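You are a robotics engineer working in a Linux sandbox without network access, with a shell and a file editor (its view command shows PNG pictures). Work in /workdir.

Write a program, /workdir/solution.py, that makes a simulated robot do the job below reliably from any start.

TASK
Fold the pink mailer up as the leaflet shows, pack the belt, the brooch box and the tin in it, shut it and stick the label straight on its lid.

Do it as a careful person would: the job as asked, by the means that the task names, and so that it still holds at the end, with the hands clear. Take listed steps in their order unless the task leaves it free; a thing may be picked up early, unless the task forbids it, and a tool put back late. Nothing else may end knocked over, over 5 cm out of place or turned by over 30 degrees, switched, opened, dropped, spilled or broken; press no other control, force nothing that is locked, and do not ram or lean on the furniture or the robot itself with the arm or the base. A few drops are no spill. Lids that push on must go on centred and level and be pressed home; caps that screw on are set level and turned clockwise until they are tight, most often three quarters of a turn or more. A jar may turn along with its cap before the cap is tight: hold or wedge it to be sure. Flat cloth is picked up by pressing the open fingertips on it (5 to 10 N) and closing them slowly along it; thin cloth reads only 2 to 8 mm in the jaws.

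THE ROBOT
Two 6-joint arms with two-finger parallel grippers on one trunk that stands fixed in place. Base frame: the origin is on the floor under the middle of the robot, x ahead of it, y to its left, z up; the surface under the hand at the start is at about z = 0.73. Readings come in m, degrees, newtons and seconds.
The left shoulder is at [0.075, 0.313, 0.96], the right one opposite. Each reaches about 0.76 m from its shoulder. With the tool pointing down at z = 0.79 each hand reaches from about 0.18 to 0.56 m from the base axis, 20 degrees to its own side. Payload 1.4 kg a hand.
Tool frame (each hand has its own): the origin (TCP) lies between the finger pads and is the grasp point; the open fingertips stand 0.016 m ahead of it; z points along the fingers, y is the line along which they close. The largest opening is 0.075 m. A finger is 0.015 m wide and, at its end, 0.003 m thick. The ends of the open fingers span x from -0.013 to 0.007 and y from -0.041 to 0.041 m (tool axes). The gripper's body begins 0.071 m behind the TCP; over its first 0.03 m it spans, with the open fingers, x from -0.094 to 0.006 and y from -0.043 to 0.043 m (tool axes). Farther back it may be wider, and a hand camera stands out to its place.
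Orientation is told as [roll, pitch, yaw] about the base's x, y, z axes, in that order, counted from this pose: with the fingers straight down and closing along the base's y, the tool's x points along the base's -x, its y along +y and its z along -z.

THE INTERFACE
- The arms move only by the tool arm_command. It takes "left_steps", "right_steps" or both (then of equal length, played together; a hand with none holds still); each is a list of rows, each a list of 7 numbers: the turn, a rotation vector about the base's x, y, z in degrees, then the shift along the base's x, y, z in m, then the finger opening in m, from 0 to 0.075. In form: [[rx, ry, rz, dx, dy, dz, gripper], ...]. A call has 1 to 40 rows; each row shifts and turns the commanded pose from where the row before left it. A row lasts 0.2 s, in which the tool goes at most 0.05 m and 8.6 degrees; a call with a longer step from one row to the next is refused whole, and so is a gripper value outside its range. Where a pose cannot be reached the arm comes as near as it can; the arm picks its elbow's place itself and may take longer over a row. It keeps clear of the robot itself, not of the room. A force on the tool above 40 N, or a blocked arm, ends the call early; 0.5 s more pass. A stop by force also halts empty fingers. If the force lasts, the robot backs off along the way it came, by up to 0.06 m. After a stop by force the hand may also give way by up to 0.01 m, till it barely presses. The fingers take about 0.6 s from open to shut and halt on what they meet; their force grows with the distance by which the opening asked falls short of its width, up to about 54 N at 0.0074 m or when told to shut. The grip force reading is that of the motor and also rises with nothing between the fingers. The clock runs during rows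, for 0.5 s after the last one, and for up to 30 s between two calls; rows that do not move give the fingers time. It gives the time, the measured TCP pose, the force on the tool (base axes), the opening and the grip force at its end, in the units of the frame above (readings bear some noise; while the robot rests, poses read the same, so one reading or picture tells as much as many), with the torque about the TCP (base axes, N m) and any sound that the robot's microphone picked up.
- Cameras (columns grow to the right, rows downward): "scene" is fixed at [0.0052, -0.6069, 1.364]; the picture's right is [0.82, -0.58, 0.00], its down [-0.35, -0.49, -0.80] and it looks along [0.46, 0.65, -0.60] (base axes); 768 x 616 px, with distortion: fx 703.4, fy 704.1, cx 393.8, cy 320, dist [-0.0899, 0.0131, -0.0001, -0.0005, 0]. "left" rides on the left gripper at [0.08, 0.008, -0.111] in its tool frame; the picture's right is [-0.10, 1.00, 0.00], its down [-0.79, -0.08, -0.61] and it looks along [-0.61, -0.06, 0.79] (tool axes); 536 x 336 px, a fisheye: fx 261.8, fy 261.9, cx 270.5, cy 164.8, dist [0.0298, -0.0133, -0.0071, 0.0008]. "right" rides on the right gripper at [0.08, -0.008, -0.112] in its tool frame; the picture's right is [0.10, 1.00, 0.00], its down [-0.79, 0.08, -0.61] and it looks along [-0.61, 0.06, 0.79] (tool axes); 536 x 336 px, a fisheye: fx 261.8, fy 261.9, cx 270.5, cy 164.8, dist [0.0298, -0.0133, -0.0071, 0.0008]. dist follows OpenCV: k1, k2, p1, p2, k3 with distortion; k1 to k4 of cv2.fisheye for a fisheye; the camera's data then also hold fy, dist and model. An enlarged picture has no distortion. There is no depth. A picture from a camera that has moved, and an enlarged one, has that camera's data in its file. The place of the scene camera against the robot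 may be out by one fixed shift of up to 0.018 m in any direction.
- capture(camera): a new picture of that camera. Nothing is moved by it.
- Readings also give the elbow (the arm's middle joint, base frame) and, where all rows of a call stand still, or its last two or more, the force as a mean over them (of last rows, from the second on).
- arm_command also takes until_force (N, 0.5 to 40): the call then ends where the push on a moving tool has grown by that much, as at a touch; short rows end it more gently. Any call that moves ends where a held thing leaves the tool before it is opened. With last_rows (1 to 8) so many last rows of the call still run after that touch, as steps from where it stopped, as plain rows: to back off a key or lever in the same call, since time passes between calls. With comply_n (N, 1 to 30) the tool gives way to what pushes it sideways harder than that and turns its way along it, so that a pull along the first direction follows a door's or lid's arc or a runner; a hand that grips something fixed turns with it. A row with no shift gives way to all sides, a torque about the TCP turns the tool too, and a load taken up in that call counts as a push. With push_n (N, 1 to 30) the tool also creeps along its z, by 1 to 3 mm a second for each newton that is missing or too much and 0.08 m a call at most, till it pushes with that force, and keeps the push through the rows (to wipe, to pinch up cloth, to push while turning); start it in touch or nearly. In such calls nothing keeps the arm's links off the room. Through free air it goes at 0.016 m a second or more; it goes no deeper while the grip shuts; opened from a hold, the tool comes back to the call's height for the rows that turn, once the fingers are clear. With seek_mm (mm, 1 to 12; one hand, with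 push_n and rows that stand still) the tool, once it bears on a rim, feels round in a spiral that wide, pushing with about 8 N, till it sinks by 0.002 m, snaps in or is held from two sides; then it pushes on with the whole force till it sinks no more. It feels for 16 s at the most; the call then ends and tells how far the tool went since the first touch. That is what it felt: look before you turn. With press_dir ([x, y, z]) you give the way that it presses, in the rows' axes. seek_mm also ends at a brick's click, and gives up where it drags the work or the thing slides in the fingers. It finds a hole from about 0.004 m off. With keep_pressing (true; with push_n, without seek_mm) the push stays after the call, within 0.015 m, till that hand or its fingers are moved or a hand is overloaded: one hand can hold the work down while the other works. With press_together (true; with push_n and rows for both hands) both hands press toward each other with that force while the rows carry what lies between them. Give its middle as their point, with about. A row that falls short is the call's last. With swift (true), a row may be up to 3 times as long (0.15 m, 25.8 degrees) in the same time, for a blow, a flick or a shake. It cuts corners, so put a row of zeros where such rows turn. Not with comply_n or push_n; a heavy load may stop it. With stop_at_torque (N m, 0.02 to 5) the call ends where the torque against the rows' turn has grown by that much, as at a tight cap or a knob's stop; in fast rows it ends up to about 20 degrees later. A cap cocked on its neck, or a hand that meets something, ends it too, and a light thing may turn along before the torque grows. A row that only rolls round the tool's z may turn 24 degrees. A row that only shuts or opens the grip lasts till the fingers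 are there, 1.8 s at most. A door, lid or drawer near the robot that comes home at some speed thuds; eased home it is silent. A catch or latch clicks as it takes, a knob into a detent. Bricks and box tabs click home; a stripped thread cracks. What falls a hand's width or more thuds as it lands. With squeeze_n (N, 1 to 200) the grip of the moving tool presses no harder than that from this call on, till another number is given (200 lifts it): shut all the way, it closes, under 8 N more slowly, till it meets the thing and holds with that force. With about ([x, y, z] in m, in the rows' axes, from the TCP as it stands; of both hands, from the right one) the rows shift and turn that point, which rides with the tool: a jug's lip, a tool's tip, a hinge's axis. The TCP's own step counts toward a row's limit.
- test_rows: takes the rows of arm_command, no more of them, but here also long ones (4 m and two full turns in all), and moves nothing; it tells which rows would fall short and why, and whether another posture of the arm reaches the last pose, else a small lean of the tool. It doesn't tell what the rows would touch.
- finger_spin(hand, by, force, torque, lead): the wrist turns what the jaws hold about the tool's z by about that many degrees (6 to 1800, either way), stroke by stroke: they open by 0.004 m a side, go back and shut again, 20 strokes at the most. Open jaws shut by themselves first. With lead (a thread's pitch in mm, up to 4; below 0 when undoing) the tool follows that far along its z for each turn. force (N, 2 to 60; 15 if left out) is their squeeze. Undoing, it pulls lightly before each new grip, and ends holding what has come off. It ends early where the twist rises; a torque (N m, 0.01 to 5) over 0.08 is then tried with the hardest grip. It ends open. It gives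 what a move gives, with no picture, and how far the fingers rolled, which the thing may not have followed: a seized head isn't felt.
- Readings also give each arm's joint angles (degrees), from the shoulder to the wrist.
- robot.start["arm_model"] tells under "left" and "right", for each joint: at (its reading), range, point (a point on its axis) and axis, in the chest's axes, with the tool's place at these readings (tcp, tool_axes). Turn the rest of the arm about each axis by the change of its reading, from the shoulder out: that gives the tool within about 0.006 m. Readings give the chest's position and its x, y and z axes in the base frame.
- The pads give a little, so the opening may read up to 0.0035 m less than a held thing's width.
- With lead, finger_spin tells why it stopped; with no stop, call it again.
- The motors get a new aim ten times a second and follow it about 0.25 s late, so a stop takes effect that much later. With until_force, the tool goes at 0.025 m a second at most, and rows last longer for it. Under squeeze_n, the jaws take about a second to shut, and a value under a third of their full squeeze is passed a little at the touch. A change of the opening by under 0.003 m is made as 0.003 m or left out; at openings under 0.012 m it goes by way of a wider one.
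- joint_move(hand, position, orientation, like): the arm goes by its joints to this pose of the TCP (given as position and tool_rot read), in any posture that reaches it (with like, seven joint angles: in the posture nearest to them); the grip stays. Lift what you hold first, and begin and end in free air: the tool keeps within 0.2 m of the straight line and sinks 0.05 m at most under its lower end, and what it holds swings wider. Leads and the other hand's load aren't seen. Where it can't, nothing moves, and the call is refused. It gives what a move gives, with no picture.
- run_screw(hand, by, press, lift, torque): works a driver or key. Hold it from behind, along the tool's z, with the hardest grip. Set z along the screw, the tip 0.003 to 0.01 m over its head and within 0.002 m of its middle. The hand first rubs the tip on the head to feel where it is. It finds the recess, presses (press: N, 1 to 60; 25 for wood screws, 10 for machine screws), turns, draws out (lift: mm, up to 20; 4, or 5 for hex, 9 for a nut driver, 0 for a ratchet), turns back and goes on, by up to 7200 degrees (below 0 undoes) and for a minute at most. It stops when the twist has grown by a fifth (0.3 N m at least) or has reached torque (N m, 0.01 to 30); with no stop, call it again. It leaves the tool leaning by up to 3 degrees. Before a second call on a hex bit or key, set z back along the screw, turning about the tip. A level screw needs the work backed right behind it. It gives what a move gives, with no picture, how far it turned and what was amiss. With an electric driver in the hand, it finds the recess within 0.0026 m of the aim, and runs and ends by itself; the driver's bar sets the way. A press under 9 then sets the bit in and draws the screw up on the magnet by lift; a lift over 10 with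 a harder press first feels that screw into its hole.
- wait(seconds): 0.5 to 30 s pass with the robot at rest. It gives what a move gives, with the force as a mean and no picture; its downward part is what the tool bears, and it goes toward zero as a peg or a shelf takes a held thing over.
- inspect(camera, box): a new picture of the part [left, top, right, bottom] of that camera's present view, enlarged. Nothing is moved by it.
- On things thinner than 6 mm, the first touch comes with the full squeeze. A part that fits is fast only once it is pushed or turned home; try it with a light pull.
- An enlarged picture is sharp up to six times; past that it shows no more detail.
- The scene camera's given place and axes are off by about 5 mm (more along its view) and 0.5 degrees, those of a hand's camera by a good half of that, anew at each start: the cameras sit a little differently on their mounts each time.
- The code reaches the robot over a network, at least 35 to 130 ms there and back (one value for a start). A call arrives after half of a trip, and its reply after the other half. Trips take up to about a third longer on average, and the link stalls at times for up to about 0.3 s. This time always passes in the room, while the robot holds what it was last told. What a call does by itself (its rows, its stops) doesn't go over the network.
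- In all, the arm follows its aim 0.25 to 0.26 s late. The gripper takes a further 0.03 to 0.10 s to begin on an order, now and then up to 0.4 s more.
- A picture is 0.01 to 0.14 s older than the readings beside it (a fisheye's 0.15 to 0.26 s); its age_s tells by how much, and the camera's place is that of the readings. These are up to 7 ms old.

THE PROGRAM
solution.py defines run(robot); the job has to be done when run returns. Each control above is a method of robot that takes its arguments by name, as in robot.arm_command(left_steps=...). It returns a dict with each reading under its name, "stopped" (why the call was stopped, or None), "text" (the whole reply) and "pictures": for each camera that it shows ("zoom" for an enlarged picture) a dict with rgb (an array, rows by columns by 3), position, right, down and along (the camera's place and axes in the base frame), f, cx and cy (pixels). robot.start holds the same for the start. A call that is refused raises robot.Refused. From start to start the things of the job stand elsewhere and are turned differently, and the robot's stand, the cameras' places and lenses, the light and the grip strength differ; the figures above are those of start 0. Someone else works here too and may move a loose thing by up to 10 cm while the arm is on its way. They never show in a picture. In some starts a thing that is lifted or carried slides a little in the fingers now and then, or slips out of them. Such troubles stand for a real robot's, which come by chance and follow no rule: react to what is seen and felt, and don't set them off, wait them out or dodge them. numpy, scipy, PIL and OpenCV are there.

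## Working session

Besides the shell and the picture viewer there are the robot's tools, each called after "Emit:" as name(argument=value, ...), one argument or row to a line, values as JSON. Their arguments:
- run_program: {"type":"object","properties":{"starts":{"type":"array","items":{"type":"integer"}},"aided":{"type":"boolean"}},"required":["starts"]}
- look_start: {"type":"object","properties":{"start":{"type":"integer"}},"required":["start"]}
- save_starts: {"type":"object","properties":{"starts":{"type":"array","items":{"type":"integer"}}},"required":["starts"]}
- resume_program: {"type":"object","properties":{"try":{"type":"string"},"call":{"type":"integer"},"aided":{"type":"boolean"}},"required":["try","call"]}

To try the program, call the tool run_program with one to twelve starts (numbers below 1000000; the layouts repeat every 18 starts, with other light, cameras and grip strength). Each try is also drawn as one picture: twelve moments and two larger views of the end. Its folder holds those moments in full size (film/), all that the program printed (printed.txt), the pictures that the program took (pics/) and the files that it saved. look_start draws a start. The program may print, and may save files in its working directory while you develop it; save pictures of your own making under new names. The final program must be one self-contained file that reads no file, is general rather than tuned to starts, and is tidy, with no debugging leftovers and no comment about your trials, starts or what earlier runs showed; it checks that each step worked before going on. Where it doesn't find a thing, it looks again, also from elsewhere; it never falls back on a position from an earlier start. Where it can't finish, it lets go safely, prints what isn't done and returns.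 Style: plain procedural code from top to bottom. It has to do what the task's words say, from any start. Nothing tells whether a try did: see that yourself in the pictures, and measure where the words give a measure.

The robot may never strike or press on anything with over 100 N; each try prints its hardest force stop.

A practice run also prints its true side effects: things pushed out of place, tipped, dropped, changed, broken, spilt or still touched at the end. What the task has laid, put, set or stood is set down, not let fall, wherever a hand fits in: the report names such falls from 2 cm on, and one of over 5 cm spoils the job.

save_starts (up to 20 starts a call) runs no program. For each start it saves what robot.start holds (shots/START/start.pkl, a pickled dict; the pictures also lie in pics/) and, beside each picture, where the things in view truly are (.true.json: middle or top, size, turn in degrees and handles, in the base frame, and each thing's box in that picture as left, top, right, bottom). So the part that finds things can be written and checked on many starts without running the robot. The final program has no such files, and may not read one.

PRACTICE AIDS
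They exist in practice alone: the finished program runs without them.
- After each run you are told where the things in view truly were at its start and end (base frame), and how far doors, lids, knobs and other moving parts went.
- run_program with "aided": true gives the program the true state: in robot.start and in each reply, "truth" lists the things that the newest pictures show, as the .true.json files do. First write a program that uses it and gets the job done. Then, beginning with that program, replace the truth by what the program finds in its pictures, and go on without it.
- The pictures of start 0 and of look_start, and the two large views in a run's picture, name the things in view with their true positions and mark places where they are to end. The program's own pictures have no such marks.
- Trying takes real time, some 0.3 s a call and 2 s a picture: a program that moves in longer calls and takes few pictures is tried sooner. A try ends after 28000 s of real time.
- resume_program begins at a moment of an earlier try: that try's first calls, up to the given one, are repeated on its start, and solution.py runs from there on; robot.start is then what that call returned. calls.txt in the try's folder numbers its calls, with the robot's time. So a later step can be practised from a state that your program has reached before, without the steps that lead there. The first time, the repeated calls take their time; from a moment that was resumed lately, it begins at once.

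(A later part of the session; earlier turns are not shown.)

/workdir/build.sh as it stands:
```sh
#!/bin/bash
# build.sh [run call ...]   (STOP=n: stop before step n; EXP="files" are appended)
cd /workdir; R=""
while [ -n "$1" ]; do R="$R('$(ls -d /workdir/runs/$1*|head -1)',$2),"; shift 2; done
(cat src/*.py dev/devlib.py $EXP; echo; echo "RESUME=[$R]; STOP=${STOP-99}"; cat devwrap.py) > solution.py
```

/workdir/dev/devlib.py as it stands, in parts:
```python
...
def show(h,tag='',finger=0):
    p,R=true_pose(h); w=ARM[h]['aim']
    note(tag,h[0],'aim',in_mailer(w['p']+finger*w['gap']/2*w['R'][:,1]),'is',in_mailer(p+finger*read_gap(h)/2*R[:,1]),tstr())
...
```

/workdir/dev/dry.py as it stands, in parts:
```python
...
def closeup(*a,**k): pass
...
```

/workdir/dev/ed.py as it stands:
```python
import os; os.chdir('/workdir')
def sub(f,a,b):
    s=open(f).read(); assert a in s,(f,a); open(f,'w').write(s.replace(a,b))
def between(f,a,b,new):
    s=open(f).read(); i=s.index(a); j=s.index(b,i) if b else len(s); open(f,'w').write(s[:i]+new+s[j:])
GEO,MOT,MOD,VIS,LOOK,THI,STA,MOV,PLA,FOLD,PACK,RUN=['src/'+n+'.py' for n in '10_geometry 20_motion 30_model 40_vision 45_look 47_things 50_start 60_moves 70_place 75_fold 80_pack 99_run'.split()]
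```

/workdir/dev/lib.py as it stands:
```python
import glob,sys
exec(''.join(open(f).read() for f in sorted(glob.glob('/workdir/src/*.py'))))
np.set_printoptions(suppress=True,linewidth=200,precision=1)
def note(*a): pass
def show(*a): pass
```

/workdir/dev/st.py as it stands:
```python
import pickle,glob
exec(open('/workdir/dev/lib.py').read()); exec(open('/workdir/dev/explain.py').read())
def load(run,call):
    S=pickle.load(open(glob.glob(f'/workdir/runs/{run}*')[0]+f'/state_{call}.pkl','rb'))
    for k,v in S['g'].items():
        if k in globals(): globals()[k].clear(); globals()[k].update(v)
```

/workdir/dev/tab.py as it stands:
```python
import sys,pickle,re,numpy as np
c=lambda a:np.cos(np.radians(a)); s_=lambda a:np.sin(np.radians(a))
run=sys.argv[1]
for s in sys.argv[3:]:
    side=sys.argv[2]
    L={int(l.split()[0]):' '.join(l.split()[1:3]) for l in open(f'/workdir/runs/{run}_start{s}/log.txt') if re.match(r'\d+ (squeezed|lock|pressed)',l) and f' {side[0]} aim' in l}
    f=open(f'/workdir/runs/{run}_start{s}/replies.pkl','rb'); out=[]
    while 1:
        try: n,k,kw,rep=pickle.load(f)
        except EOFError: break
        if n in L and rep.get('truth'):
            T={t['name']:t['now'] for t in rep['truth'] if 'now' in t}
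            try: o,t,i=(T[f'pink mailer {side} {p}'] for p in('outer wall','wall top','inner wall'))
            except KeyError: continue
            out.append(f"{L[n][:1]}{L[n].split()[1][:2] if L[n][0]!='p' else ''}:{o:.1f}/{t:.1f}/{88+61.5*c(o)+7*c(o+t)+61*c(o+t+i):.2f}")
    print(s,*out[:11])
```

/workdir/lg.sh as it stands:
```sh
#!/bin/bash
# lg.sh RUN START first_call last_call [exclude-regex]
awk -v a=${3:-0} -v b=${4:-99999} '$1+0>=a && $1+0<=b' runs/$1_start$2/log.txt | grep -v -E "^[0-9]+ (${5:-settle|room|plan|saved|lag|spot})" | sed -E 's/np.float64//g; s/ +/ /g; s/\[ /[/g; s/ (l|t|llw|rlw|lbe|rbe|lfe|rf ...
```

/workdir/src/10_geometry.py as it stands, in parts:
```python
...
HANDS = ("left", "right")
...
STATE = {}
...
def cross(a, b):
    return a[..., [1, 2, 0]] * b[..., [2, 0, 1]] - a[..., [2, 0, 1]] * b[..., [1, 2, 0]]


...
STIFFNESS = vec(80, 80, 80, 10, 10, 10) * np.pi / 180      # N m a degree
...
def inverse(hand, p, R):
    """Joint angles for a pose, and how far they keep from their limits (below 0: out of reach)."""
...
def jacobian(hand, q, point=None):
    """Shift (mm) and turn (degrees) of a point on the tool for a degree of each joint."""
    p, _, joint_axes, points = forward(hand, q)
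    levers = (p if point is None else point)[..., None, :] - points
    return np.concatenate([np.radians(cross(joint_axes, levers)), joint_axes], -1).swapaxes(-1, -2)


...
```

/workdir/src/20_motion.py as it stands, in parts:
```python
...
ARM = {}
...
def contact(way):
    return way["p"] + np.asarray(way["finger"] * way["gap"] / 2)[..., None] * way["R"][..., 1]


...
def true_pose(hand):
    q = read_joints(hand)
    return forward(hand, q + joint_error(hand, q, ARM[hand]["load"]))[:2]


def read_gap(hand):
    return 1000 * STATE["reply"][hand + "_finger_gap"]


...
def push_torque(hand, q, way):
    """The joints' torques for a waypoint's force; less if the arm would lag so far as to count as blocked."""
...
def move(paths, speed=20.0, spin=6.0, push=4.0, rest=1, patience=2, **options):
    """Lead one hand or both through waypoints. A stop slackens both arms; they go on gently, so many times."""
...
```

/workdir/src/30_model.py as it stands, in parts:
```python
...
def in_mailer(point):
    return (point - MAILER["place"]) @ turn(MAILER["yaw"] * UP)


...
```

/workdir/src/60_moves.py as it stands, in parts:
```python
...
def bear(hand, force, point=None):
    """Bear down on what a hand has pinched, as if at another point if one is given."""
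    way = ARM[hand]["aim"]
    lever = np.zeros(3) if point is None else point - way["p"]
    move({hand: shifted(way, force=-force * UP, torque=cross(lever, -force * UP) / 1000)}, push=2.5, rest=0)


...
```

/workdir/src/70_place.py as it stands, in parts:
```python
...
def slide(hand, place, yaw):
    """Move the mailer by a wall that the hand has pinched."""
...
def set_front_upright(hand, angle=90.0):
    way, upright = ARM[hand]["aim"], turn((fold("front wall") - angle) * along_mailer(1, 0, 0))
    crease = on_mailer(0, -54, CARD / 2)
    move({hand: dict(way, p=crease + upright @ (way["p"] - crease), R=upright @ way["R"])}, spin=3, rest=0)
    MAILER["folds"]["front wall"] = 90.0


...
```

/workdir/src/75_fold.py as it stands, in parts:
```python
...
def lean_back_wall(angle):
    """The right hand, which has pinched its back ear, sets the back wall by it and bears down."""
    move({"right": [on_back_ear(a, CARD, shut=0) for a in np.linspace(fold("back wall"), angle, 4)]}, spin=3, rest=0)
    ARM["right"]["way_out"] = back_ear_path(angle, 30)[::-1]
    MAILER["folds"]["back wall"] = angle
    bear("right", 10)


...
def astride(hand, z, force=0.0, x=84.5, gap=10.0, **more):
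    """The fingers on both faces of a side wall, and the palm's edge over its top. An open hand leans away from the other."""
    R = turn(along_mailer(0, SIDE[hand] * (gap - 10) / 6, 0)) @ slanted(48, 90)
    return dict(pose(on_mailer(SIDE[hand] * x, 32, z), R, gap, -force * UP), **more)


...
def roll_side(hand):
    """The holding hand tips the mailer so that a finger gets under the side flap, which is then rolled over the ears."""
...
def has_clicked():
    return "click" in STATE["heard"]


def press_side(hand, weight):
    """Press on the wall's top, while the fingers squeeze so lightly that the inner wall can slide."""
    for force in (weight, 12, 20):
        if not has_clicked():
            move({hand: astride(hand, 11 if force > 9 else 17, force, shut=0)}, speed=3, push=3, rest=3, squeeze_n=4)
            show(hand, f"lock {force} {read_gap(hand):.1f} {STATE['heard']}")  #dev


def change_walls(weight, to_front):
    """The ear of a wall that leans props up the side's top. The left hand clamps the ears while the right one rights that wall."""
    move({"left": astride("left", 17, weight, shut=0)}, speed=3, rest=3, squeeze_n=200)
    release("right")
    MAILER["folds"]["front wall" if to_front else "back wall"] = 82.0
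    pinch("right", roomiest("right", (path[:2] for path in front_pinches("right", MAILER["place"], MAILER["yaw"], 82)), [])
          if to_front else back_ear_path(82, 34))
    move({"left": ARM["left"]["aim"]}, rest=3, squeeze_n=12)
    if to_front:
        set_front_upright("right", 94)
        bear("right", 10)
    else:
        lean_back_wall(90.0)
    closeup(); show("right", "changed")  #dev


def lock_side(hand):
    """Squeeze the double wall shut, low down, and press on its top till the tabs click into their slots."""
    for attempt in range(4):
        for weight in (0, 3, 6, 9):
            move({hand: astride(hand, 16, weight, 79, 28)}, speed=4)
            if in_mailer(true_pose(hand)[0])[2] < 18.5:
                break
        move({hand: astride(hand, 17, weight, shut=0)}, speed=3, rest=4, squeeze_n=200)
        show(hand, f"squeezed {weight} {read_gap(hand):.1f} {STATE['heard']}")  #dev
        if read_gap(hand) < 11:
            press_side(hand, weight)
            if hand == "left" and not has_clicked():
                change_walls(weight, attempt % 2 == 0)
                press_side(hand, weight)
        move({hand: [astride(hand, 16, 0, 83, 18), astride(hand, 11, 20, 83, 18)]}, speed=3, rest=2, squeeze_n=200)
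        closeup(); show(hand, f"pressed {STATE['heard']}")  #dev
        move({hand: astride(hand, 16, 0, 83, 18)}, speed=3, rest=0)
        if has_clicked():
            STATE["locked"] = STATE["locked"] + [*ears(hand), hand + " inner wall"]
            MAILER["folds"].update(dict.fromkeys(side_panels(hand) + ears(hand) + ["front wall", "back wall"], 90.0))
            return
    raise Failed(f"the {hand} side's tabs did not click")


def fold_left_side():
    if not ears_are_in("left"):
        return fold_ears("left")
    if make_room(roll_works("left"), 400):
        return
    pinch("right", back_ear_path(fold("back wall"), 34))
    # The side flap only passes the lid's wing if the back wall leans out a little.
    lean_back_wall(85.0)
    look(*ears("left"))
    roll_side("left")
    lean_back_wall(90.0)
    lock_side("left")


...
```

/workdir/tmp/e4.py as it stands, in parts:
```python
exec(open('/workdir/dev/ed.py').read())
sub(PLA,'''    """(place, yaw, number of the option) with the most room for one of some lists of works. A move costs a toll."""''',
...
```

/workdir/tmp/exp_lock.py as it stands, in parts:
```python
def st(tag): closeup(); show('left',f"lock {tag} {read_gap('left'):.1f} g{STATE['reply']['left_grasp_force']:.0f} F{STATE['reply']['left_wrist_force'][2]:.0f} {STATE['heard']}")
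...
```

Emit:
resume_program(
  try="083_start46",
  call=748,
  aided=true,
)

```text
start 46: the program ran to its end; ended at 963 s after 71 calls; force stops 0; side effects: order box right back ear is still touched; order box left side is still touched; order box left inner is still touched; order box left roll is still touched; picture: runs/087_start46/film.png
truly, at the start (base frame, m): pink mailer middle [0.33, -0.008, 0.731], turned -109.0 degrees; belt middle [0.605, 0.311, 0.744], turned 79.0 degrees; pink mailer inside top [0.334, -0.009, 0.733], turned -109.0 degrees; brooch box middle [0.526, 0.326, 0.744], turned 83.0 degrees; tin middle [0.448, 0.341, 0.744], turned 79.0 degrees; label middle [0.421, -0.247, 0.805], turned -110.0 degrees; pink mailer right outer wall middle [0.29, -0.12, 0.731], turned to -0.0 degrees (shut 90.0, open 0.0); pink mailer right back ear middle [0.372, -0.138, 0.731], turned to 0.0 degrees (shut 90.0, open 0.0); pink mailer right wall top middle [0.279, -0.152, 0.731], turned to 0.0 degrees (shut 90.0, open 0.0); pink mailer back wall middle [0.41, -0.036, 0.731], turned to -0.0 degrees (shut 90.0, open 0.0); pink mailer right front ear middle [0.215, -0.083, 0.731], turned to -0.0 degrees (shut 90.0, open 0.0); pink mailer front wall middle [0.25, 0.02, 0.731], turned to 0.0 degrees (shut 90.0, open 0.0); pink mailer right inner wall middle [0.268, -0.183, 0.731], turned to 0.0 degrees (shut 90.0, open 0.0); pink mailer right lid wing middle [0.455, -0.157, 0.731], turned to 0.0 degrees (shut 90.0, open 0.0); pink mailer lid middle [0.488, -0.063, 0.731], turned to -0.0 degrees (shut 90.0, open 0.0); pink mailer left outer wall middle [0.369, 0.105, 0.731], turned to -0.0 degrees (shut 90.0, open 0.0)
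truly, at the end (base frame, m): pink mailer middle [0.365, 0.032, 0.731], turned -92.0 degrees; belt middle [0.605, 0.311, 0.744], turned 79.0 degrees; pink mailer inside top [0.369, 0.032, 0.733], turned -92.0 degrees; brooch box middle [0.526, 0.326, 0.744], turned 83.0 degrees; tin middle [0.448, 0.341, 0.744], turned 79.0 degrees; label middle [0.421, -0.247, 0.805], turned -110.0 degrees; pink mailer left back ear middle [0.398, 0.116, 0.761], turned to 89.5 degrees (shut 90.0, open 0.0); pink mailer right back ear middle [0.393, -0.053, 0.761], turned to 92.5 degrees (shut 90.0, open 0.0); pink mailer left outer wall middle [0.368, 0.12, 0.762], turned to 89.6 degrees (shut 90.0, open 0.0); pink mailer left inner wall middle [0.368, 0.114, 0.763], turned to 94.7 degrees (shut 90.0, open 0.0); pink mailer left wall top middle [0.368, 0.117, 0.793], turned to 85.8 degrees (shut 90.0, open 0.0); pink mailer right front ear middle [0.331, -0.052, 0.761], turned to 90.5 degrees (shut 90.0, open 0.0); pink mailer right outer wall middle [0.362, -0.087, 0.732], turned to 0.7 degrees (shut 90.0, open 0.0); pink mailer left front ear middle [0.337, 0.118, 0.761], turned to 89.5 degrees (shut 90.0, open 0.0); pink mailer right wall top middle [0.361, -0.121, 0.732], turned to 1.1 degrees (shut 90.0, open 0.0); pink mailer right lid wing middle [0.418, -0.069, 0.845], turned to -0.1 degrees (shut 90.0, open 0.0)
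truly, parts that move: pink mailer right outer wall turns from 90 (shut) to 0 (open) degrees: -0 at the start, -0 to 11.1 on the way, 0.7 at the end; pink mailer right back ear turns from 90 (shut) to 0 (open) degrees: 0 at the start, -11.1 to 153.5 on the way, 92.5 at the end; pink mailer right wall top turns from 90 (shut) to 0 (open) degrees: 0 at the start, -0.5 to 5.1 on the way, 1.1 at the end; pink mailer back wall turns from 90 (shut) to 0 (open) degrees: -0 at the start, -0 to 141.5 on the way, 90.2 at the end; pink mailer right front ear turns from 90 (shut) to 0 (open) degrees: -0 at the start, -8.2 to 160.3 on the way, 90.5 at the end; pink mailer front wall turns from 90 (shut) to 0 (open) degrees: 0 at the start, 0 to 138.9 on the way, 81.5 at the end; pink mailer right inner wall turns from 90 (shut) to 0 (open) degrees: 0 at the start, 0 to 1 on the way, 0.5 at the end; pink mailer right lid wing turns from 90 (shut) to 0 (open) degrees: 0 at the start, -0.1 to 1.2 on the way, -0.1 at the end
FAILED do_left_side Done()
```

```bash
cd /workdir; W=170 ./lg.sh 087 46 790 900 settle | head -20; python3 dev/tab.py 087 left 46
```

```text
800 rolled 27.4 l aim [-65. 32. 22.7] is [-59.4 43. 33.6] M[364 28 732] -90 t0 bw=86 lbe=89 lfe=90 liw=66 low=89 lwt=86 rbe=93 rfe=91
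810 squeezed 3 8.7 l aim [-84.5 32. 17. ] is [-81.1 34.9 17.5] M[366 32 732] -92 t0 bw=90 lbe=90 lfe=90 liw=102 low=90 lwt=78 rbe=92 rfe=90 rwt=1
813 lock 3 9.5 g7 F-0 l aim [-84.5 32. 17. ] is [-80.6 34.4 17.3] M[365 32 732] -92 t0 lbe=90 lfe=90 liw=102 low=90 lwt=78 rbe=92 rfe=90 rwt=1
816 lock 12 9.6 g5 F18 click, click l aim [-84.5 32. 11. ] is [-78. 34.5 16.6] M[365 32 731] -92 t0 lbe=90 lfe=90 liw=97 low=90 lwt=83 rbe=92 rfe=90 rwt=1
819 lock 20 9.6 g5 F18 click, click l aim [-84.5 32. 11. ] is [-78.3 33.7 15.7] M[365 32 731] -92 t0 lbe=90 lfe=90 liw=95 low=90 lwt=86 rbe=92 rfe=90 rwt=1
819 EXC lock_side("left")
46 s3:89.7/77.9/81.49 l3:89.7/77.9/81.49 l12:89.7/83.2/81.48 l20:89.6/85.7/81.45
```

```bash
cd /workdir; cat > dev/tab2.py <<'E'
import sys,pickle,re,numpy as np
run=sys.argv[1]
for s in sys.argv[3:]:
    side=sys.argv[2]
    L={int(l.split()[0]):' '.join(l.split()[1:3]) for l in open(f'/workdir/runs/{run}_start{s}/log.txt') if re.match(r'\d+ (lock (12|20)|pressed)',l) and f' {side[0]} aim' in l}
    f=open(f'/workdir/runs/{run}_start{s}/replies.pkl','rb'); out=[]; T={}
    while 1:
        try: n,k,kw,rep=pickle.load(f)
        except EOFError: break
        if n in L and rep.get('truth'):
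            T={t['name'][12:]:t['now'] for t in rep['truth'] if 'now' in t}
            g=lambda k:f"{T[k]:.1f}" if k in T else '?'
            out.append(f"{L[n][:1]}{L[n].split()[1][:2] if L[n][0]!='p' else ''}:{g(side+' wall top')} b{g('back wall')} f{g('front wall')} e{g(side+' back ear')}/{g(side+' front ear')} |")
    print(s,*out[:int(6 if s!='46' else 16)])
E
python3 dev/tab2.py 083 left 40 41 43 46 48 50 57; for s in 40 41 42 43 44 45 46 47 48 50 56 57; do python3 - $s <<'E'
import sys,pickle
s=sys.argv[1]; f=open(f'/workdir/runs/083_start{s}/replies.pkl','rb'); M={}
import re
last=min(int(l.split()[0]) for l in open(f'/workdir/runs/083_start{s}/log.txt') if re.match(r'\d+ pressed',l))
while 1:
    try: n,k,kw,rep=pickle.load(f)
    except EOFError: break
    if n>last: break
    if k=='arm_command': G=max(M.get('g',0),rep['left_grasp_force']); M['g']=G
    for t in rep.get('truth') or []:
        if 'now' in t: M[t['name'][12:]]=max(M.get(t['name'][12:],0),t['now'])
print(s,M['g'],M.get('left wall top'),M.get('left inner wall'),end=' | ')
E
done
```

```text
40 l12:70.2 b? f? e89.5/89.5 | l20:71.6 b? f? e89.5/89.5 | l12:73.4 b88.8 f91.3 e89.5/89.5 | l20:75.0 b88.7 f91.3 e89.5/89.5 | p:81.0 b87.9 f91.3 e89.5/89.5 |
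41 l12:81.3 b? f? e89.5/89.5 | p:87.3 b? f? e89.9/89.8 |
43 l12:79.5 b? f? e89.5/89.5 | l20:81.4 b? f? e89.5/89.5 | p:87.2 b? f? e89.5/89.4 |
46 l12:70.6 b? f? e89.5/89.5 | l20:71.0 b? f? e89.5/89.5 | l12:69.7 b91.4 f91.3 e89.5/89.5 | l20:70.0 b91.4 f91.3 e89.5/89.5 | p:70.2 b91.4 f91.4 e89.5/89.5 | l12:69.1 b91.4 f91.4 e89.5/89.5 | l20:69.3 b91.4 f91.4 e89.5/89.5 | l12:69.2 b? f? e89.5/89.5 | l20:69.7 b? f? e89.5/89.5 | p:72.8 b? f? e89.5/89.4 | l12:70.0 b? f? e89.5/89.5 | l20:70.5 b? f? e89.5/89.5 | l12:69.7 b91.4 f91.3 e89.5/89.5 | l20:70.1 b91.4 f91.3 e89.5/89.5 | p:70.5 b91.3 f91.4 e89.5/89.5 | l12:69.5 b91.1 f91.4 e89.5/89.5 |
48 l12:72.2 b? f? e89.5/89.5 | l20:75.1 b? f? e89.5/89.5 | l12:76.7 b90.8 f91.3 e89.5/89.5 | l20:77.4 b90.8 f91.3 e89.5/89.5 | p:80.8 b90.7 f91.3 e89.5/89.5 |
50 l12:80.9 b? f? e89.5/89.5 | p:86.9 b? f? e89.5/89.5 |
57 l12:75.7 b? f? e89.5/90.0 | l20:79.6 b? f? e89.5/90.0 | p:83.6 b90.5 f91.3 e89.5/89.5 |
40 57.8 81.0 110.4 | 41 51.6 92.1 109.2 | 42 57.8 95.9 102.5 | 43 56.7 87.2 104.3 | 44 51.6 91.2 108.9 | 45 53.6 88.7 104.8 | 46 59.8 89.3 110.6 | 47 57.6 90.1 109.7 | 48 58.6 80.8 108.9 | 50 53.6 92.0 108.7 | 56 54.6 91.0 108.7 | 57 55.7 83.6 110.4 | 
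```

```bash
cd /workdir; cat > tmp/lagt.py <<'E'
exec(open('/workdir/dev/st.py').read())
for run,call in (('083_start46',748),('083_start40',None),('083_start48',None)):
    import re
    if call is None: call=[int(l.split()[0]) for l in open(f'/workdir/runs/{run}/log.txt') if '5 do_left_side' in l][0]
    load(run,call)
    for hand in HANDS:
      for F,back in ((12,0),(20,0),(20,70),(26,70),(32,70)):
        w=astride(hand,12,F); w['torque']=cross(-back*w['R'][:,2],w['force'])/1000
        q=inverse(hand,w['p'],w['R'])[0]
        sl=jacobian(hand,q,contact(w)); wr=np.r_[np.degrees(w['force'])/1000,w['torque']]; t=(wr[:,None]*sl).sum(0); lag=t/STIFFNESS
        print(run,hand,F,back,lag.round(1),np.linalg.norm(sl[:3]@lag).round(),'scale',(push_torque(hand,q,w)@t/(t@t)).round(2))
E
python3 tmp/lagt.py; grep -h "blocked" runs/08*/log.txt runs/07[3-9]*/calls.txt | head -5 | cut -c1-300;  python3 - <<'E'
import pickle
f=open('/workdir/runs/083_start44/replies.pkl','rb')
while 1:
    n,k,kw,rep=pickle.load(f)
    if rep.get('stopped') and 'blocked' in rep['stopped']: print(rep['stopped']); break
E
```

```text
083_start46 left 12 0 [ 0.   3.   1.9  9.3 -3.2  0. ] 78.0 scale 1.0
083_start46 left 20 0 [ 0.   5.1  3.2 15.4 -5.3  0. ] 129.0 scale 0.71
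083_start46 left 20 70 [ 0.   4.5  2.6 10.6 -2.7  0. ] 99.0 scale 1.0
083_start46 left 26 70 [ 0.   5.8  3.4 13.8 -3.5  0. ] 129.0 scale 0.8
083_start46 left 32 70 [ 0.   7.2  4.1 17.  -4.3  0. ] 158.0 scale 0.65
083_start46 right 12 0 [ 0.   3.4  2.1  7.9 -4.3 -0. ] 78.0 scale 1.0
083_start46 right 20 0 [ 0.   5.7  3.5 13.1 -7.2 -0. ] 129.0 scale 0.77
083_start46 right 20 70 [ 0.   5.2  3.   9.1 -3.7  0. ] 103.0 scale 1.0
083_start46 right 26 70 [ 0.   6.8  3.9 11.9 -4.8  0. ] 134.0 scale 0.83
083_start46 right 32 70 [ 0.   8.4  4.8 14.6 -5.9  0. ] 165.0 scale 0.68
083_start40 left 12 0 [ 0.   3.2  2.   9.  -3.5 -0. ] 79.0 scale 1.0
083_start40 left 20 0 [ 0.   5.4  3.4 14.9 -5.8 -0. ] 132.0 scale 0.73
083_start40 left 20 70 [ 0.   4.8  2.8 10.3 -2.9 -0. ] 103.0 scale 1.0
083_start40 left 26 70 [ 0.   6.3  3.6 13.4 -3.8 -0. ] 134.0 scale 0.82
083_start40 left 32 70 [ 0.   7.7  4.5 16.5 -4.7 -0. ] 164.0 scale 0.67
083_start40 right 12 0 [ 0.   3.4  2.1  8.4 -3.9 -0. ] 79.0 scale 1.0
083_start40 right 20 0 [ 0.   5.6  3.5 14.  -6.6 -0. ] 131.0 scale 0.74
083_start40 right 20 70 [ 0.   5.1  2.9  9.7 -3.3 -0. ] 103.0 scale 1.0
083_start40 right 26 70 [ 0.   6.6  3.8 12.6 -4.3 -0. ] 134.0 scale 0.83
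083_start40 right 32 70 [ 0.   8.1  4.7 15.5 -5.3 -0. ] 166.0 scale 0.68
083_start48 left 12 0 [ 0.   3.7  2.2  7.6 -4.6 -0. ] 80.0 scale 1.0
083_start48 left 20 0 [ 0.   6.1  3.7 12.6 -7.6 -0. ] 134.0 scale 0.71
083_start48 left 20 70 [ 0.   5.6  3.2  8.8 -3.9 -0. ] 108.0 scale 1.0
083_start48 left 26 70 [ 0.   7.3  4.2 11.5 -5.  -0. ] 141.0 scale 0.79
083_start48 left 32 70 [ 0.   9.   5.1 14.1 -6.2 -0. ] 174.0 scale 0.65
083_start48 right 12 0 [ 0.   3.   1.9  9.8 -2.6 -0. ] 81.0 scale 1.0
083_start48 right 20 0 [ 0.   5.1  3.2 16.4 -4.3 -0. ] 134.0 scale 0.67
083_start48 right 20 70 [ 0.   4.4  2.6 11.2 -2.2 -0. ] 101.0 scale 0.98
083_start48 right 26 70 [ 0.   5.7  3.3 14.6 -2.8 -0. ] 132.0 scale 0.75
083_start48 right 32 70 [ 0.   7.1  4.1 18.  -3.5 -0. ] 162.0 scale 0.61
1544 STOP stopped in row 3 (left hand): the arm was blocked; the commanded pose 
stopped in row 3 (left hand): the arm was blocked; the commanded pose is now the measured one
```

```bash
cd /workdir; sed -n '/^def on_back_ear/,/^def astride/p' src/75_fold.py; sed -n '/^def hold_left_side/,$p' src/75_fold.py
```

```text
def on_back_ear(wall, gap, **more):
    point = vec(84, 54, CARD / 2) + 28 * vec(0, cos(wall), sin(wall)) + 21 * vec(0, -sin(wall), cos(wall))
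    return dict(pose(on_mailer(*point), slanted(wall - 46, 90), gap), **more)


def back_ear_path(wall, gap):
    way = on_back_ear(wall, gap)
    return [shifted(way, 45 * UP - 20 * way["R"][:, 2]), way]


def lean_back_wall(angle):
    """The right hand, which has pinched its back ear, sets the back wall by it and bears down."""
    move({"right": [on_back_ear(a, CARD, shut=0) for a in np.linspace(fold("back wall"), angle, 4)]}, spin=3, rest=0)
    ARM["right"]["way_out"] = back_ear_path(angle, 30)[::-1]
    MAILER["folds"]["back wall"] = angle
    bear("right", 10)


def side_panels(hand):
    return [f"{hand} {part}" for part in ("outer wall", "wall top", "inner wall")]


def side_is_locked(hand):
    outer, top, inner = map(fold, side_panels(hand))
    return outer > 82 and outer + top + inner > 255


def astride(hand, z, force=0.0, x=84.5, gap=10.0, **more):
def hold_left_side():
    way = astride("left", 16, gap=30)
    enter("left", [shifted(way, 64 * UP), way])
    settle("left")
    move({"left": way}, speed=10)
    move({"left": astride("left", 16, shut=0)}, rest=3, squeeze_n=200)
    if not 6 < read_gap("left") < 13:
        raise Failed("the left hand did not get hold of its side wall")
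    ARM["left"]["holding"] = True


def fold_right_side():
    hold_left_side()
    slide("left", *find_place([roll_works("right")])[:2])
    bear("left", 10)
    look()
    roll_side("right")
    lock_side("right")
    release("right")
    go_home("right")
    slide("left", *find_place([[lid_work(), put_work(), shut_work(), label_work()]], toll=20)[:2])
```

```bash
cd /workdir; python3 - <<'E'
exec(open('/workdir/dev/ed.py').read())
between(FOLD,'def press_side(','def change_walls(','''def on_wall_top(hand, force, *place, **more):
    """Astride a side wall, and pressing with the palm's edge."""
    way = astride(hand, 12, force, *place, **more)
    return dict(way, torque=cross(-90 * way["R"][:, 2], way["force"]) / 1000)


def press_side(hand):
    """Press on the wall's top, while the fingers squeeze so lightly that the inner wall can slide."""
    for force, squeeze in ((3, 4), (13, 4), (19, 4), (23, 2)):
        if not has_clicked():
            way = on_wall_top(hand, force, shut=0) if force > 3 else dict(ARM[hand]["aim"])
            move({hand: way}, speed=3, push=3, rest=3, squeeze_n=squeeze)
            show(hand, f"lock {force} {read_gap(hand):.1f} F{STATE['reply'][hand + '_wrist_force'][2]:.0f} {STATE['heard']}")  #dev


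''')
sub(FOLD,'''        set_front_upright("right", 94)
        bear("right", 10)
    else:
        lean_back_wall(90.0)''','''        set_front_upright("right", 91)
        bear("right", 10)
    else:
        lean_back_wall(87.0)''')
between(FOLD,'def lock_side(','        if has_clicked():\n            STATE["locked"]','''def lock_side(hand):
    """Squeeze the double wall shut, low down, and press on its top till the tabs click into their slots."""
    for number in range(6):
        for weight in (0, 3, 6, 9):
            move({hand: astride(hand, 16, weight, 79, 28)}, speed=4)
            if in_mailer(true_pose(hand)[0])[2] < 18.5:
                break
        move({hand: astride(hand, 17, weight, shut=0)}, speed=3, rest=4, squeeze_n=200)
        show(hand, f"squeezed {weight} {read_gap(hand):.1f} {STATE['heard']}")  #dev
        if read_gap(hand) < 11:
            press_side(hand)
            if hand == "left" and not has_clicked() and number != 2:
                change_walls(weight, number % 3 == 0)
                press_side(hand)
        move({hand: [on_wall_top(hand, 19, shut=0), on_wall_top(hand, 23, 83, 18)]}, speed=3, rest=3, squeeze_n=2)
        closeup(); show(hand, f"pressed F{STATE['reply'][hand + '_wrist_force'][2]:.0f} {STATE['heard']}")  #dev
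        move({hand: astride(hand, 16, 0, 83, 18)}, speed=3, rest=0, squeeze_n=200)
''')
sub(FOLD,'''    roll_side("left")
    lean_back_wall(90.0)''','''    roll_side("left")
    lean_back_wall(88.0)''')
E
sed -n '/^def lock_side/,/^def fold_left_side/p' src/75_fold.py
```

```text
def lock_side(hand):
    """Squeeze the double wall shut, low down, and press on its top till the tabs click into their slots."""
    for number in range(6):
        for weight in (0, 3, 6, 9):
            move({hand: astride(hand, 16, weight, 79, 28)}, speed=4)
            if in_mailer(true_pose(hand)[0])[2] < 18.5:
                break
        move({hand: astride(hand, 17, weight, shut=0)}, speed=3, rest=4, squeeze_n=200)
        show(hand, f"squeezed {weight} {read_gap(hand):.1f} {STATE['heard']}")  #dev
        if read_gap(hand) < 11:
            press_side(hand)
            if hand == "left" and not has_clicked() and number != 2:
                change_walls(weight, number % 3 == 0)
                press_side(hand)
        move({hand: [on_wall_top(hand, 19, shut=0), on_wall_top(hand, 23, 83, 18)]}, speed=3, rest=3, squeeze_n=2)
        closeup(); show(hand, f"pressed F{STATE['reply'][hand + '_wrist_force'][2]:.0f} {STATE['heard']}")  #dev
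        move({hand: astride(hand, 16, 0, 83, 18)}, speed=3, rest=0, squeeze_n=200)
        if has_clicked():
            STATE["locked"] = STATE["locked"] + [*ears(hand), hand + " inner wall"]
            MAILER["folds"].update(dict.fromkeys(side_panels(hand) + ears(hand) + ["front wall", "back wall"], 90.0))
            return
    raise Failed(f"the {hand} side's tabs did not click")


def fold_left_side():
```

```bash
cd /workdir; python3 - <<'E'
exec(open('/workdir/dev/ed.py').read())
sub(FOLD,'''    for force, squeeze in ((3, 4), (13, 4), (19, 4), (23, 2)):
        if not has_clicked():
            way = on_wall_top(hand, force, shut=0) if force > 3 else dict(ARM[hand]["aim"])
            move({hand: way}, speed=3, push=3, rest=3, squeeze_n=squeeze)
''','''    move({hand: ARM[hand]["aim"]}, rest=3, squeeze_n=4)
    for force, squeeze in ((13, 4), (19, 4), (23, 2)):
        if not has_clicked():
            move({hand: on_wall_top(hand, force, shut=0)}, speed=3, push=3, rest=3, squeeze_n=squeeze)
''')
sub(FOLD,'''        move({hand: [on_wall_top(hand, 19, shut=0), on_wall_top(hand, 23, 83, 18)]}, speed=3, rest=3, squeeze_n=2)
''','''        move({hand: on_wall_top(hand, 19, shut=0)}, speed=3, rest=0, squeeze_n=4)
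        move({hand: on_wall_top(hand, 23, 83, 18)}, speed=3, rest=3, squeeze_n=200)
''')
sub(FOLD,'speed=3, rest=0, squeeze_n=200)\n        if has_clicked()','speed=3, rest=0)\n        if has_clicked()')
E
STOP=7 ./build.sh 083_start46 748
```

```text
(no output)
```

Emit:
resume_program(
  try="083_start46",
  call=748,
  aided=true,
)

```text
start 46: the program ran to its end; ended at 1182 s after 216 calls; force stops 0; side effects: none; picture: runs/088_start46/film.png
truly, at the start (base frame, m): pink mailer middle [0.33, -0.008, 0.731], turned -109.0 degrees; belt middle [0.605, 0.311, 0.744], turned 79.0 degrees; pink mailer inside top [0.334, -0.009, 0.733], turned -109.0 degrees; brooch box middle [0.526, 0.326, 0.744], turned 83.0 degrees; tin middle [0.448, 0.341, 0.744], turned 79.0 degrees; label middle [0.421, -0.247, 0.805], turned -110.0 degrees; pink mailer right outer wall middle [0.29, -0.12, 0.731], turned to -0.0 degrees (shut 90.0, open 0.0); pink mailer right back ear middle [0.372, -0.138, 0.731], turned to 0.0 degrees (shut 90.0, open 0.0); pink mailer right wall top middle [0.279, -0.152, 0.731], turned to 0.0 degrees (shut 90.0, open 0.0); pink mailer back wall middle [0.41, -0.036, 0.731], turned to -0.0 degrees (shut 90.0, open 0.0); pink mailer right front ear middle [0.215, -0.083, 0.731], turned to -0.0 degrees (shut 90.0, open 0.0); pink mailer front wall middle [0.25, 0.02, 0.731], turned to 0.0 degrees (shut 90.0, open 0.0); pink mailer right inner wall middle [0.268, -0.183, 0.731], turned to 0.0 degrees (shut 90.0, open 0.0); pink mailer right lid wing middle [0.455, -0.157, 0.731], turned to 0.0 degrees (shut 90.0, open 0.0); pink mailer lid middle [0.488, -0.063, 0.731], turned to -0.0 degrees (shut 90.0, open 0.0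); pink mailer left outer wall middle [0.369, 0.105, 0.731], turned to -0.0 degrees (shut 90.0, open 0.0)
truly, at the end (base frame, m): pink mailer middle [0.353, -0.006, 0.731], turned -87.0 degrees; belt middle [0.605, 0.311, 0.744], turned 79.0 degrees; pink mailer inside top [0.357, -0.006, 0.733], turned -87.0 degrees; brooch box middle [0.526, 0.326, 0.744], turned 83.0 degrees; tin middle [0.448, 0.341, 0.744], turned 79.0 degrees; label middle [0.421, -0.247, 0.805], turned -110.0 degrees; label feeder middle [0.464, -0.262, 0.767], turned -110.0 degrees; pink mailer left lid wing middle [0.404, 0.096, 0.845], turned to -1.0 degrees (shut 90.0, open 0.0); pink mailer left wall top middle [0.349, 0.079, 0.793], turned to 89.0 degrees (shut 90.0, open 0.0); order tray middle [0.526, 0.326, 0.736], turned 79.0 degrees; pink mailer right lid wing middle [0.414, -0.102, 0.845], turned to -0.4 degrees (shut 90.0, open 0.0); pink mailer right wall top middle [0.358, -0.091, 0.793], turned to 89.6 degrees (shut 90.0, open 0.0); pink mailer left outer wall middle [0.348, 0.082, 0.762], turned to 89.5 degrees (shut 90.0, open 0.0); pink mailer left inner wall middle [0.349, 0.075, 0.763], turned to 90.4 degrees (shut 90.0, open 0.0); pink mailer right outer wall middle [0.358, -0.094, 0.762], turned to 89.5 degrees (shut 90.0, open 0.0); pink mailer right inner wall middle [0.357, -0.087, 0.763], turned to 89.7 degrees (shut 90.0, open 0.0)
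truly, parts that move: pink mailer right outer wall turns from 90 (shut) to 0 (open) degrees: -0 at the start, -0 to 89.9 on the way, 89.5 at the end; pink mailer right back ear turns from 90 (shut) to 0 (open) degrees: 0 at the start, 0 to 94.4 on the way, 89.5 at the end; pink mailer right wall top turns from 90 (shut) to 0 (open) degrees: 0 at the start, -0.4 to 98.2 on the way, 89.6 at the end; pink mailer back wall turns from 90 (shut) to 0 (open) degrees: -0 at the start, -0 to 89.1 on the way, 89.1 at the end; pink mailer right front ear turns from 90 (shut) to 0 (open) degrees: -0 at the start, -0 to 90.7 on the way, 89.5 at the end; pink mailer front wall turns from 90 (shut) to 0 (open) degrees: 0 at the start, 0 to 89.1 on the way, 89.1 at the end; pink mailer right inner wall turns from 90 (shut) to 0 (open) degrees: 0 at the start, 0 to 108.5 on the way, 89.7 at the end; pink mailer right lid wing turns from 90 (shut) to 0 (open) degrees: 0 at the start, -0.4 to 1 on the way, -0.4 at the end
```

```bash
cd /workdir; W=170 ./lg.sh 088 46 790 1100 'settle|room|place|saved' | sed -E 's/ +/ /g' | head -30
```

```text
800 rolled 27.8 l aim [-65. 32. 22.7] is [-58.6 42.9 34.9] M[362 28 732] -89 t0 bw=85 lbe=89 lfe=89 liw=65 low=88 lwt=86 rbe=94 rfe=91
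810 squeezed 3 8.9 l aim [-84.5 32. 17. ] is [-81.1 34. 17.5] M[362 31 732] -90 t0 lbe=90 lfe=90 liw=110 low=90 lwt=70 rbe=93 rfe=90 rwt=1
814 lock 13 9.6 F17 click, click l aim [-84.5 32. 12. ] is [-80.9 35.1 16.7] M[362 31 731] -90 t0 lbe=90 lfe=90 liw=98 low=90 lwt=82 rbe=93 rfe=90 rwt=1
819 pressed F26 click, click l aim [-83. 32. 12.] is [-77.8 32.7 13.5] M[362 31 731] -90 t0 lbe=89 lfe=89 liw=90 low=89 lwt=89 rbe=93 rfe=90 rwt=1
860 LOOK 6 c=0.95 moved -5.3,10.8,-5.7 bw:85 low:87 | err 0.9,-2.5,0.2 | M[379 41 731] -98 t0 lbe=89 lfe=90 liw=90 low=90 lwt=89 rwt=1
860 ===== 6 do_right_side t=1036 real=109
892 LOOK 3 c=0.91 moved 0.0,1.6,0.9 | err -0.5,-4.6,0.6 | M[366 -72 732] -99 t0 bw=88 fw=88 lbe=90 lfe=90 liw=91 low=90 lwt=90 rbe=84
899 rocked l aim [-87.8 31.7 16.5] is [-90.5 32.4 16.2] M[362 -67 751] -100 t13 bw=88 fw=88 lbe=90 lfe=90 liw=91 low=90 lwt=90 rwt=1
910 rolled 26.8 r aim [65. 32. 22.7] is [62.3 37.8 28.7] M[365 -70 732] -100 t0 lbe=90 lfe=90 liw=90 low=90 lwt=90 rbe=89 rfe=89 riw=57 row=89 rwt=98
916 squeezed 3 8.5 r aim [84.5 32. 17. ] is [82. 36.2 17.9] M[366 -69 731] -99 t0 lbe=90 lfe=90 liw=91 low=90 lwt=90 rbe=90 rfe=90 riw=108 row=90 rwt=72
920 lock 13 9.3 F19 click, click r aim [84.5 32. 12. ] is [81.7 37.9 18.2] M[366 -69 731] -99 t0 lbe=90 lfe=90 liw=91 low=90 lwt=90 rbe=90 rfe=90 riw=97 row=90 rwt=83
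925 pressed F25 click, click r aim [83. 32. 12.] is [82.2 36.9 15.7] M[366 -69 731] -99 t0 lbe=90 lfe=90 liw=91 low=90 lwt=90 rbe=89 rfe=89 riw=90 row=89 rwt=90
964 LOOK 6 c=0.84 moved -3.1,5.2,-3.3 row:89 | err 0.9,5.0,0.5 | M[353 -6 731] -87 t0 lfe=90 liw=90 low=90 lwt=89 rfe=90 rwt=90
964 ===== 7 do_packing t=1181 real=224
```

```bash
cd /workdir && ls && cat build.sh && wc -l src/*.py
```

```text
build.sh
dev
devwrap.py
dry.py
exp.py
exp2.py
exp3.py
lg.sh
lib0.py
lid.sh
mont.py
old
pics
r.sh
res.sh
runs
shots
solution.py
src
start0
tmp
vis0.py
#!/bin/bash
# build.sh [run call ...]   (STOP=n: stop before step n; EXP="files" are appended)
cd /workdir; R=""
while [ -n "$1" ]; do R="$R('$(ls -d /workdir/runs/$1*|head -1)',$2),"; shift 2; done
(cat src/*.py dev/devlib.py $EXP; echo; echo "RESUME=[$R]; STOP=${STOP-99}"; cat devwrap.py) > solution.py
   171 src/10_geometry.py
   205 src/20_motion.py
   372 src/30_model.py
   263 src/40_vision.py
   187 src/44_fit.py
    45 src/45_look.py
   144 src/47_things.py
    89 src/50_start.py
   193 src/60_moves.py
   190 src/70_place.py
   391 src/75_fold.py
   383 src/80_pack.py
    95 src/99_run.py
  2728 total
```

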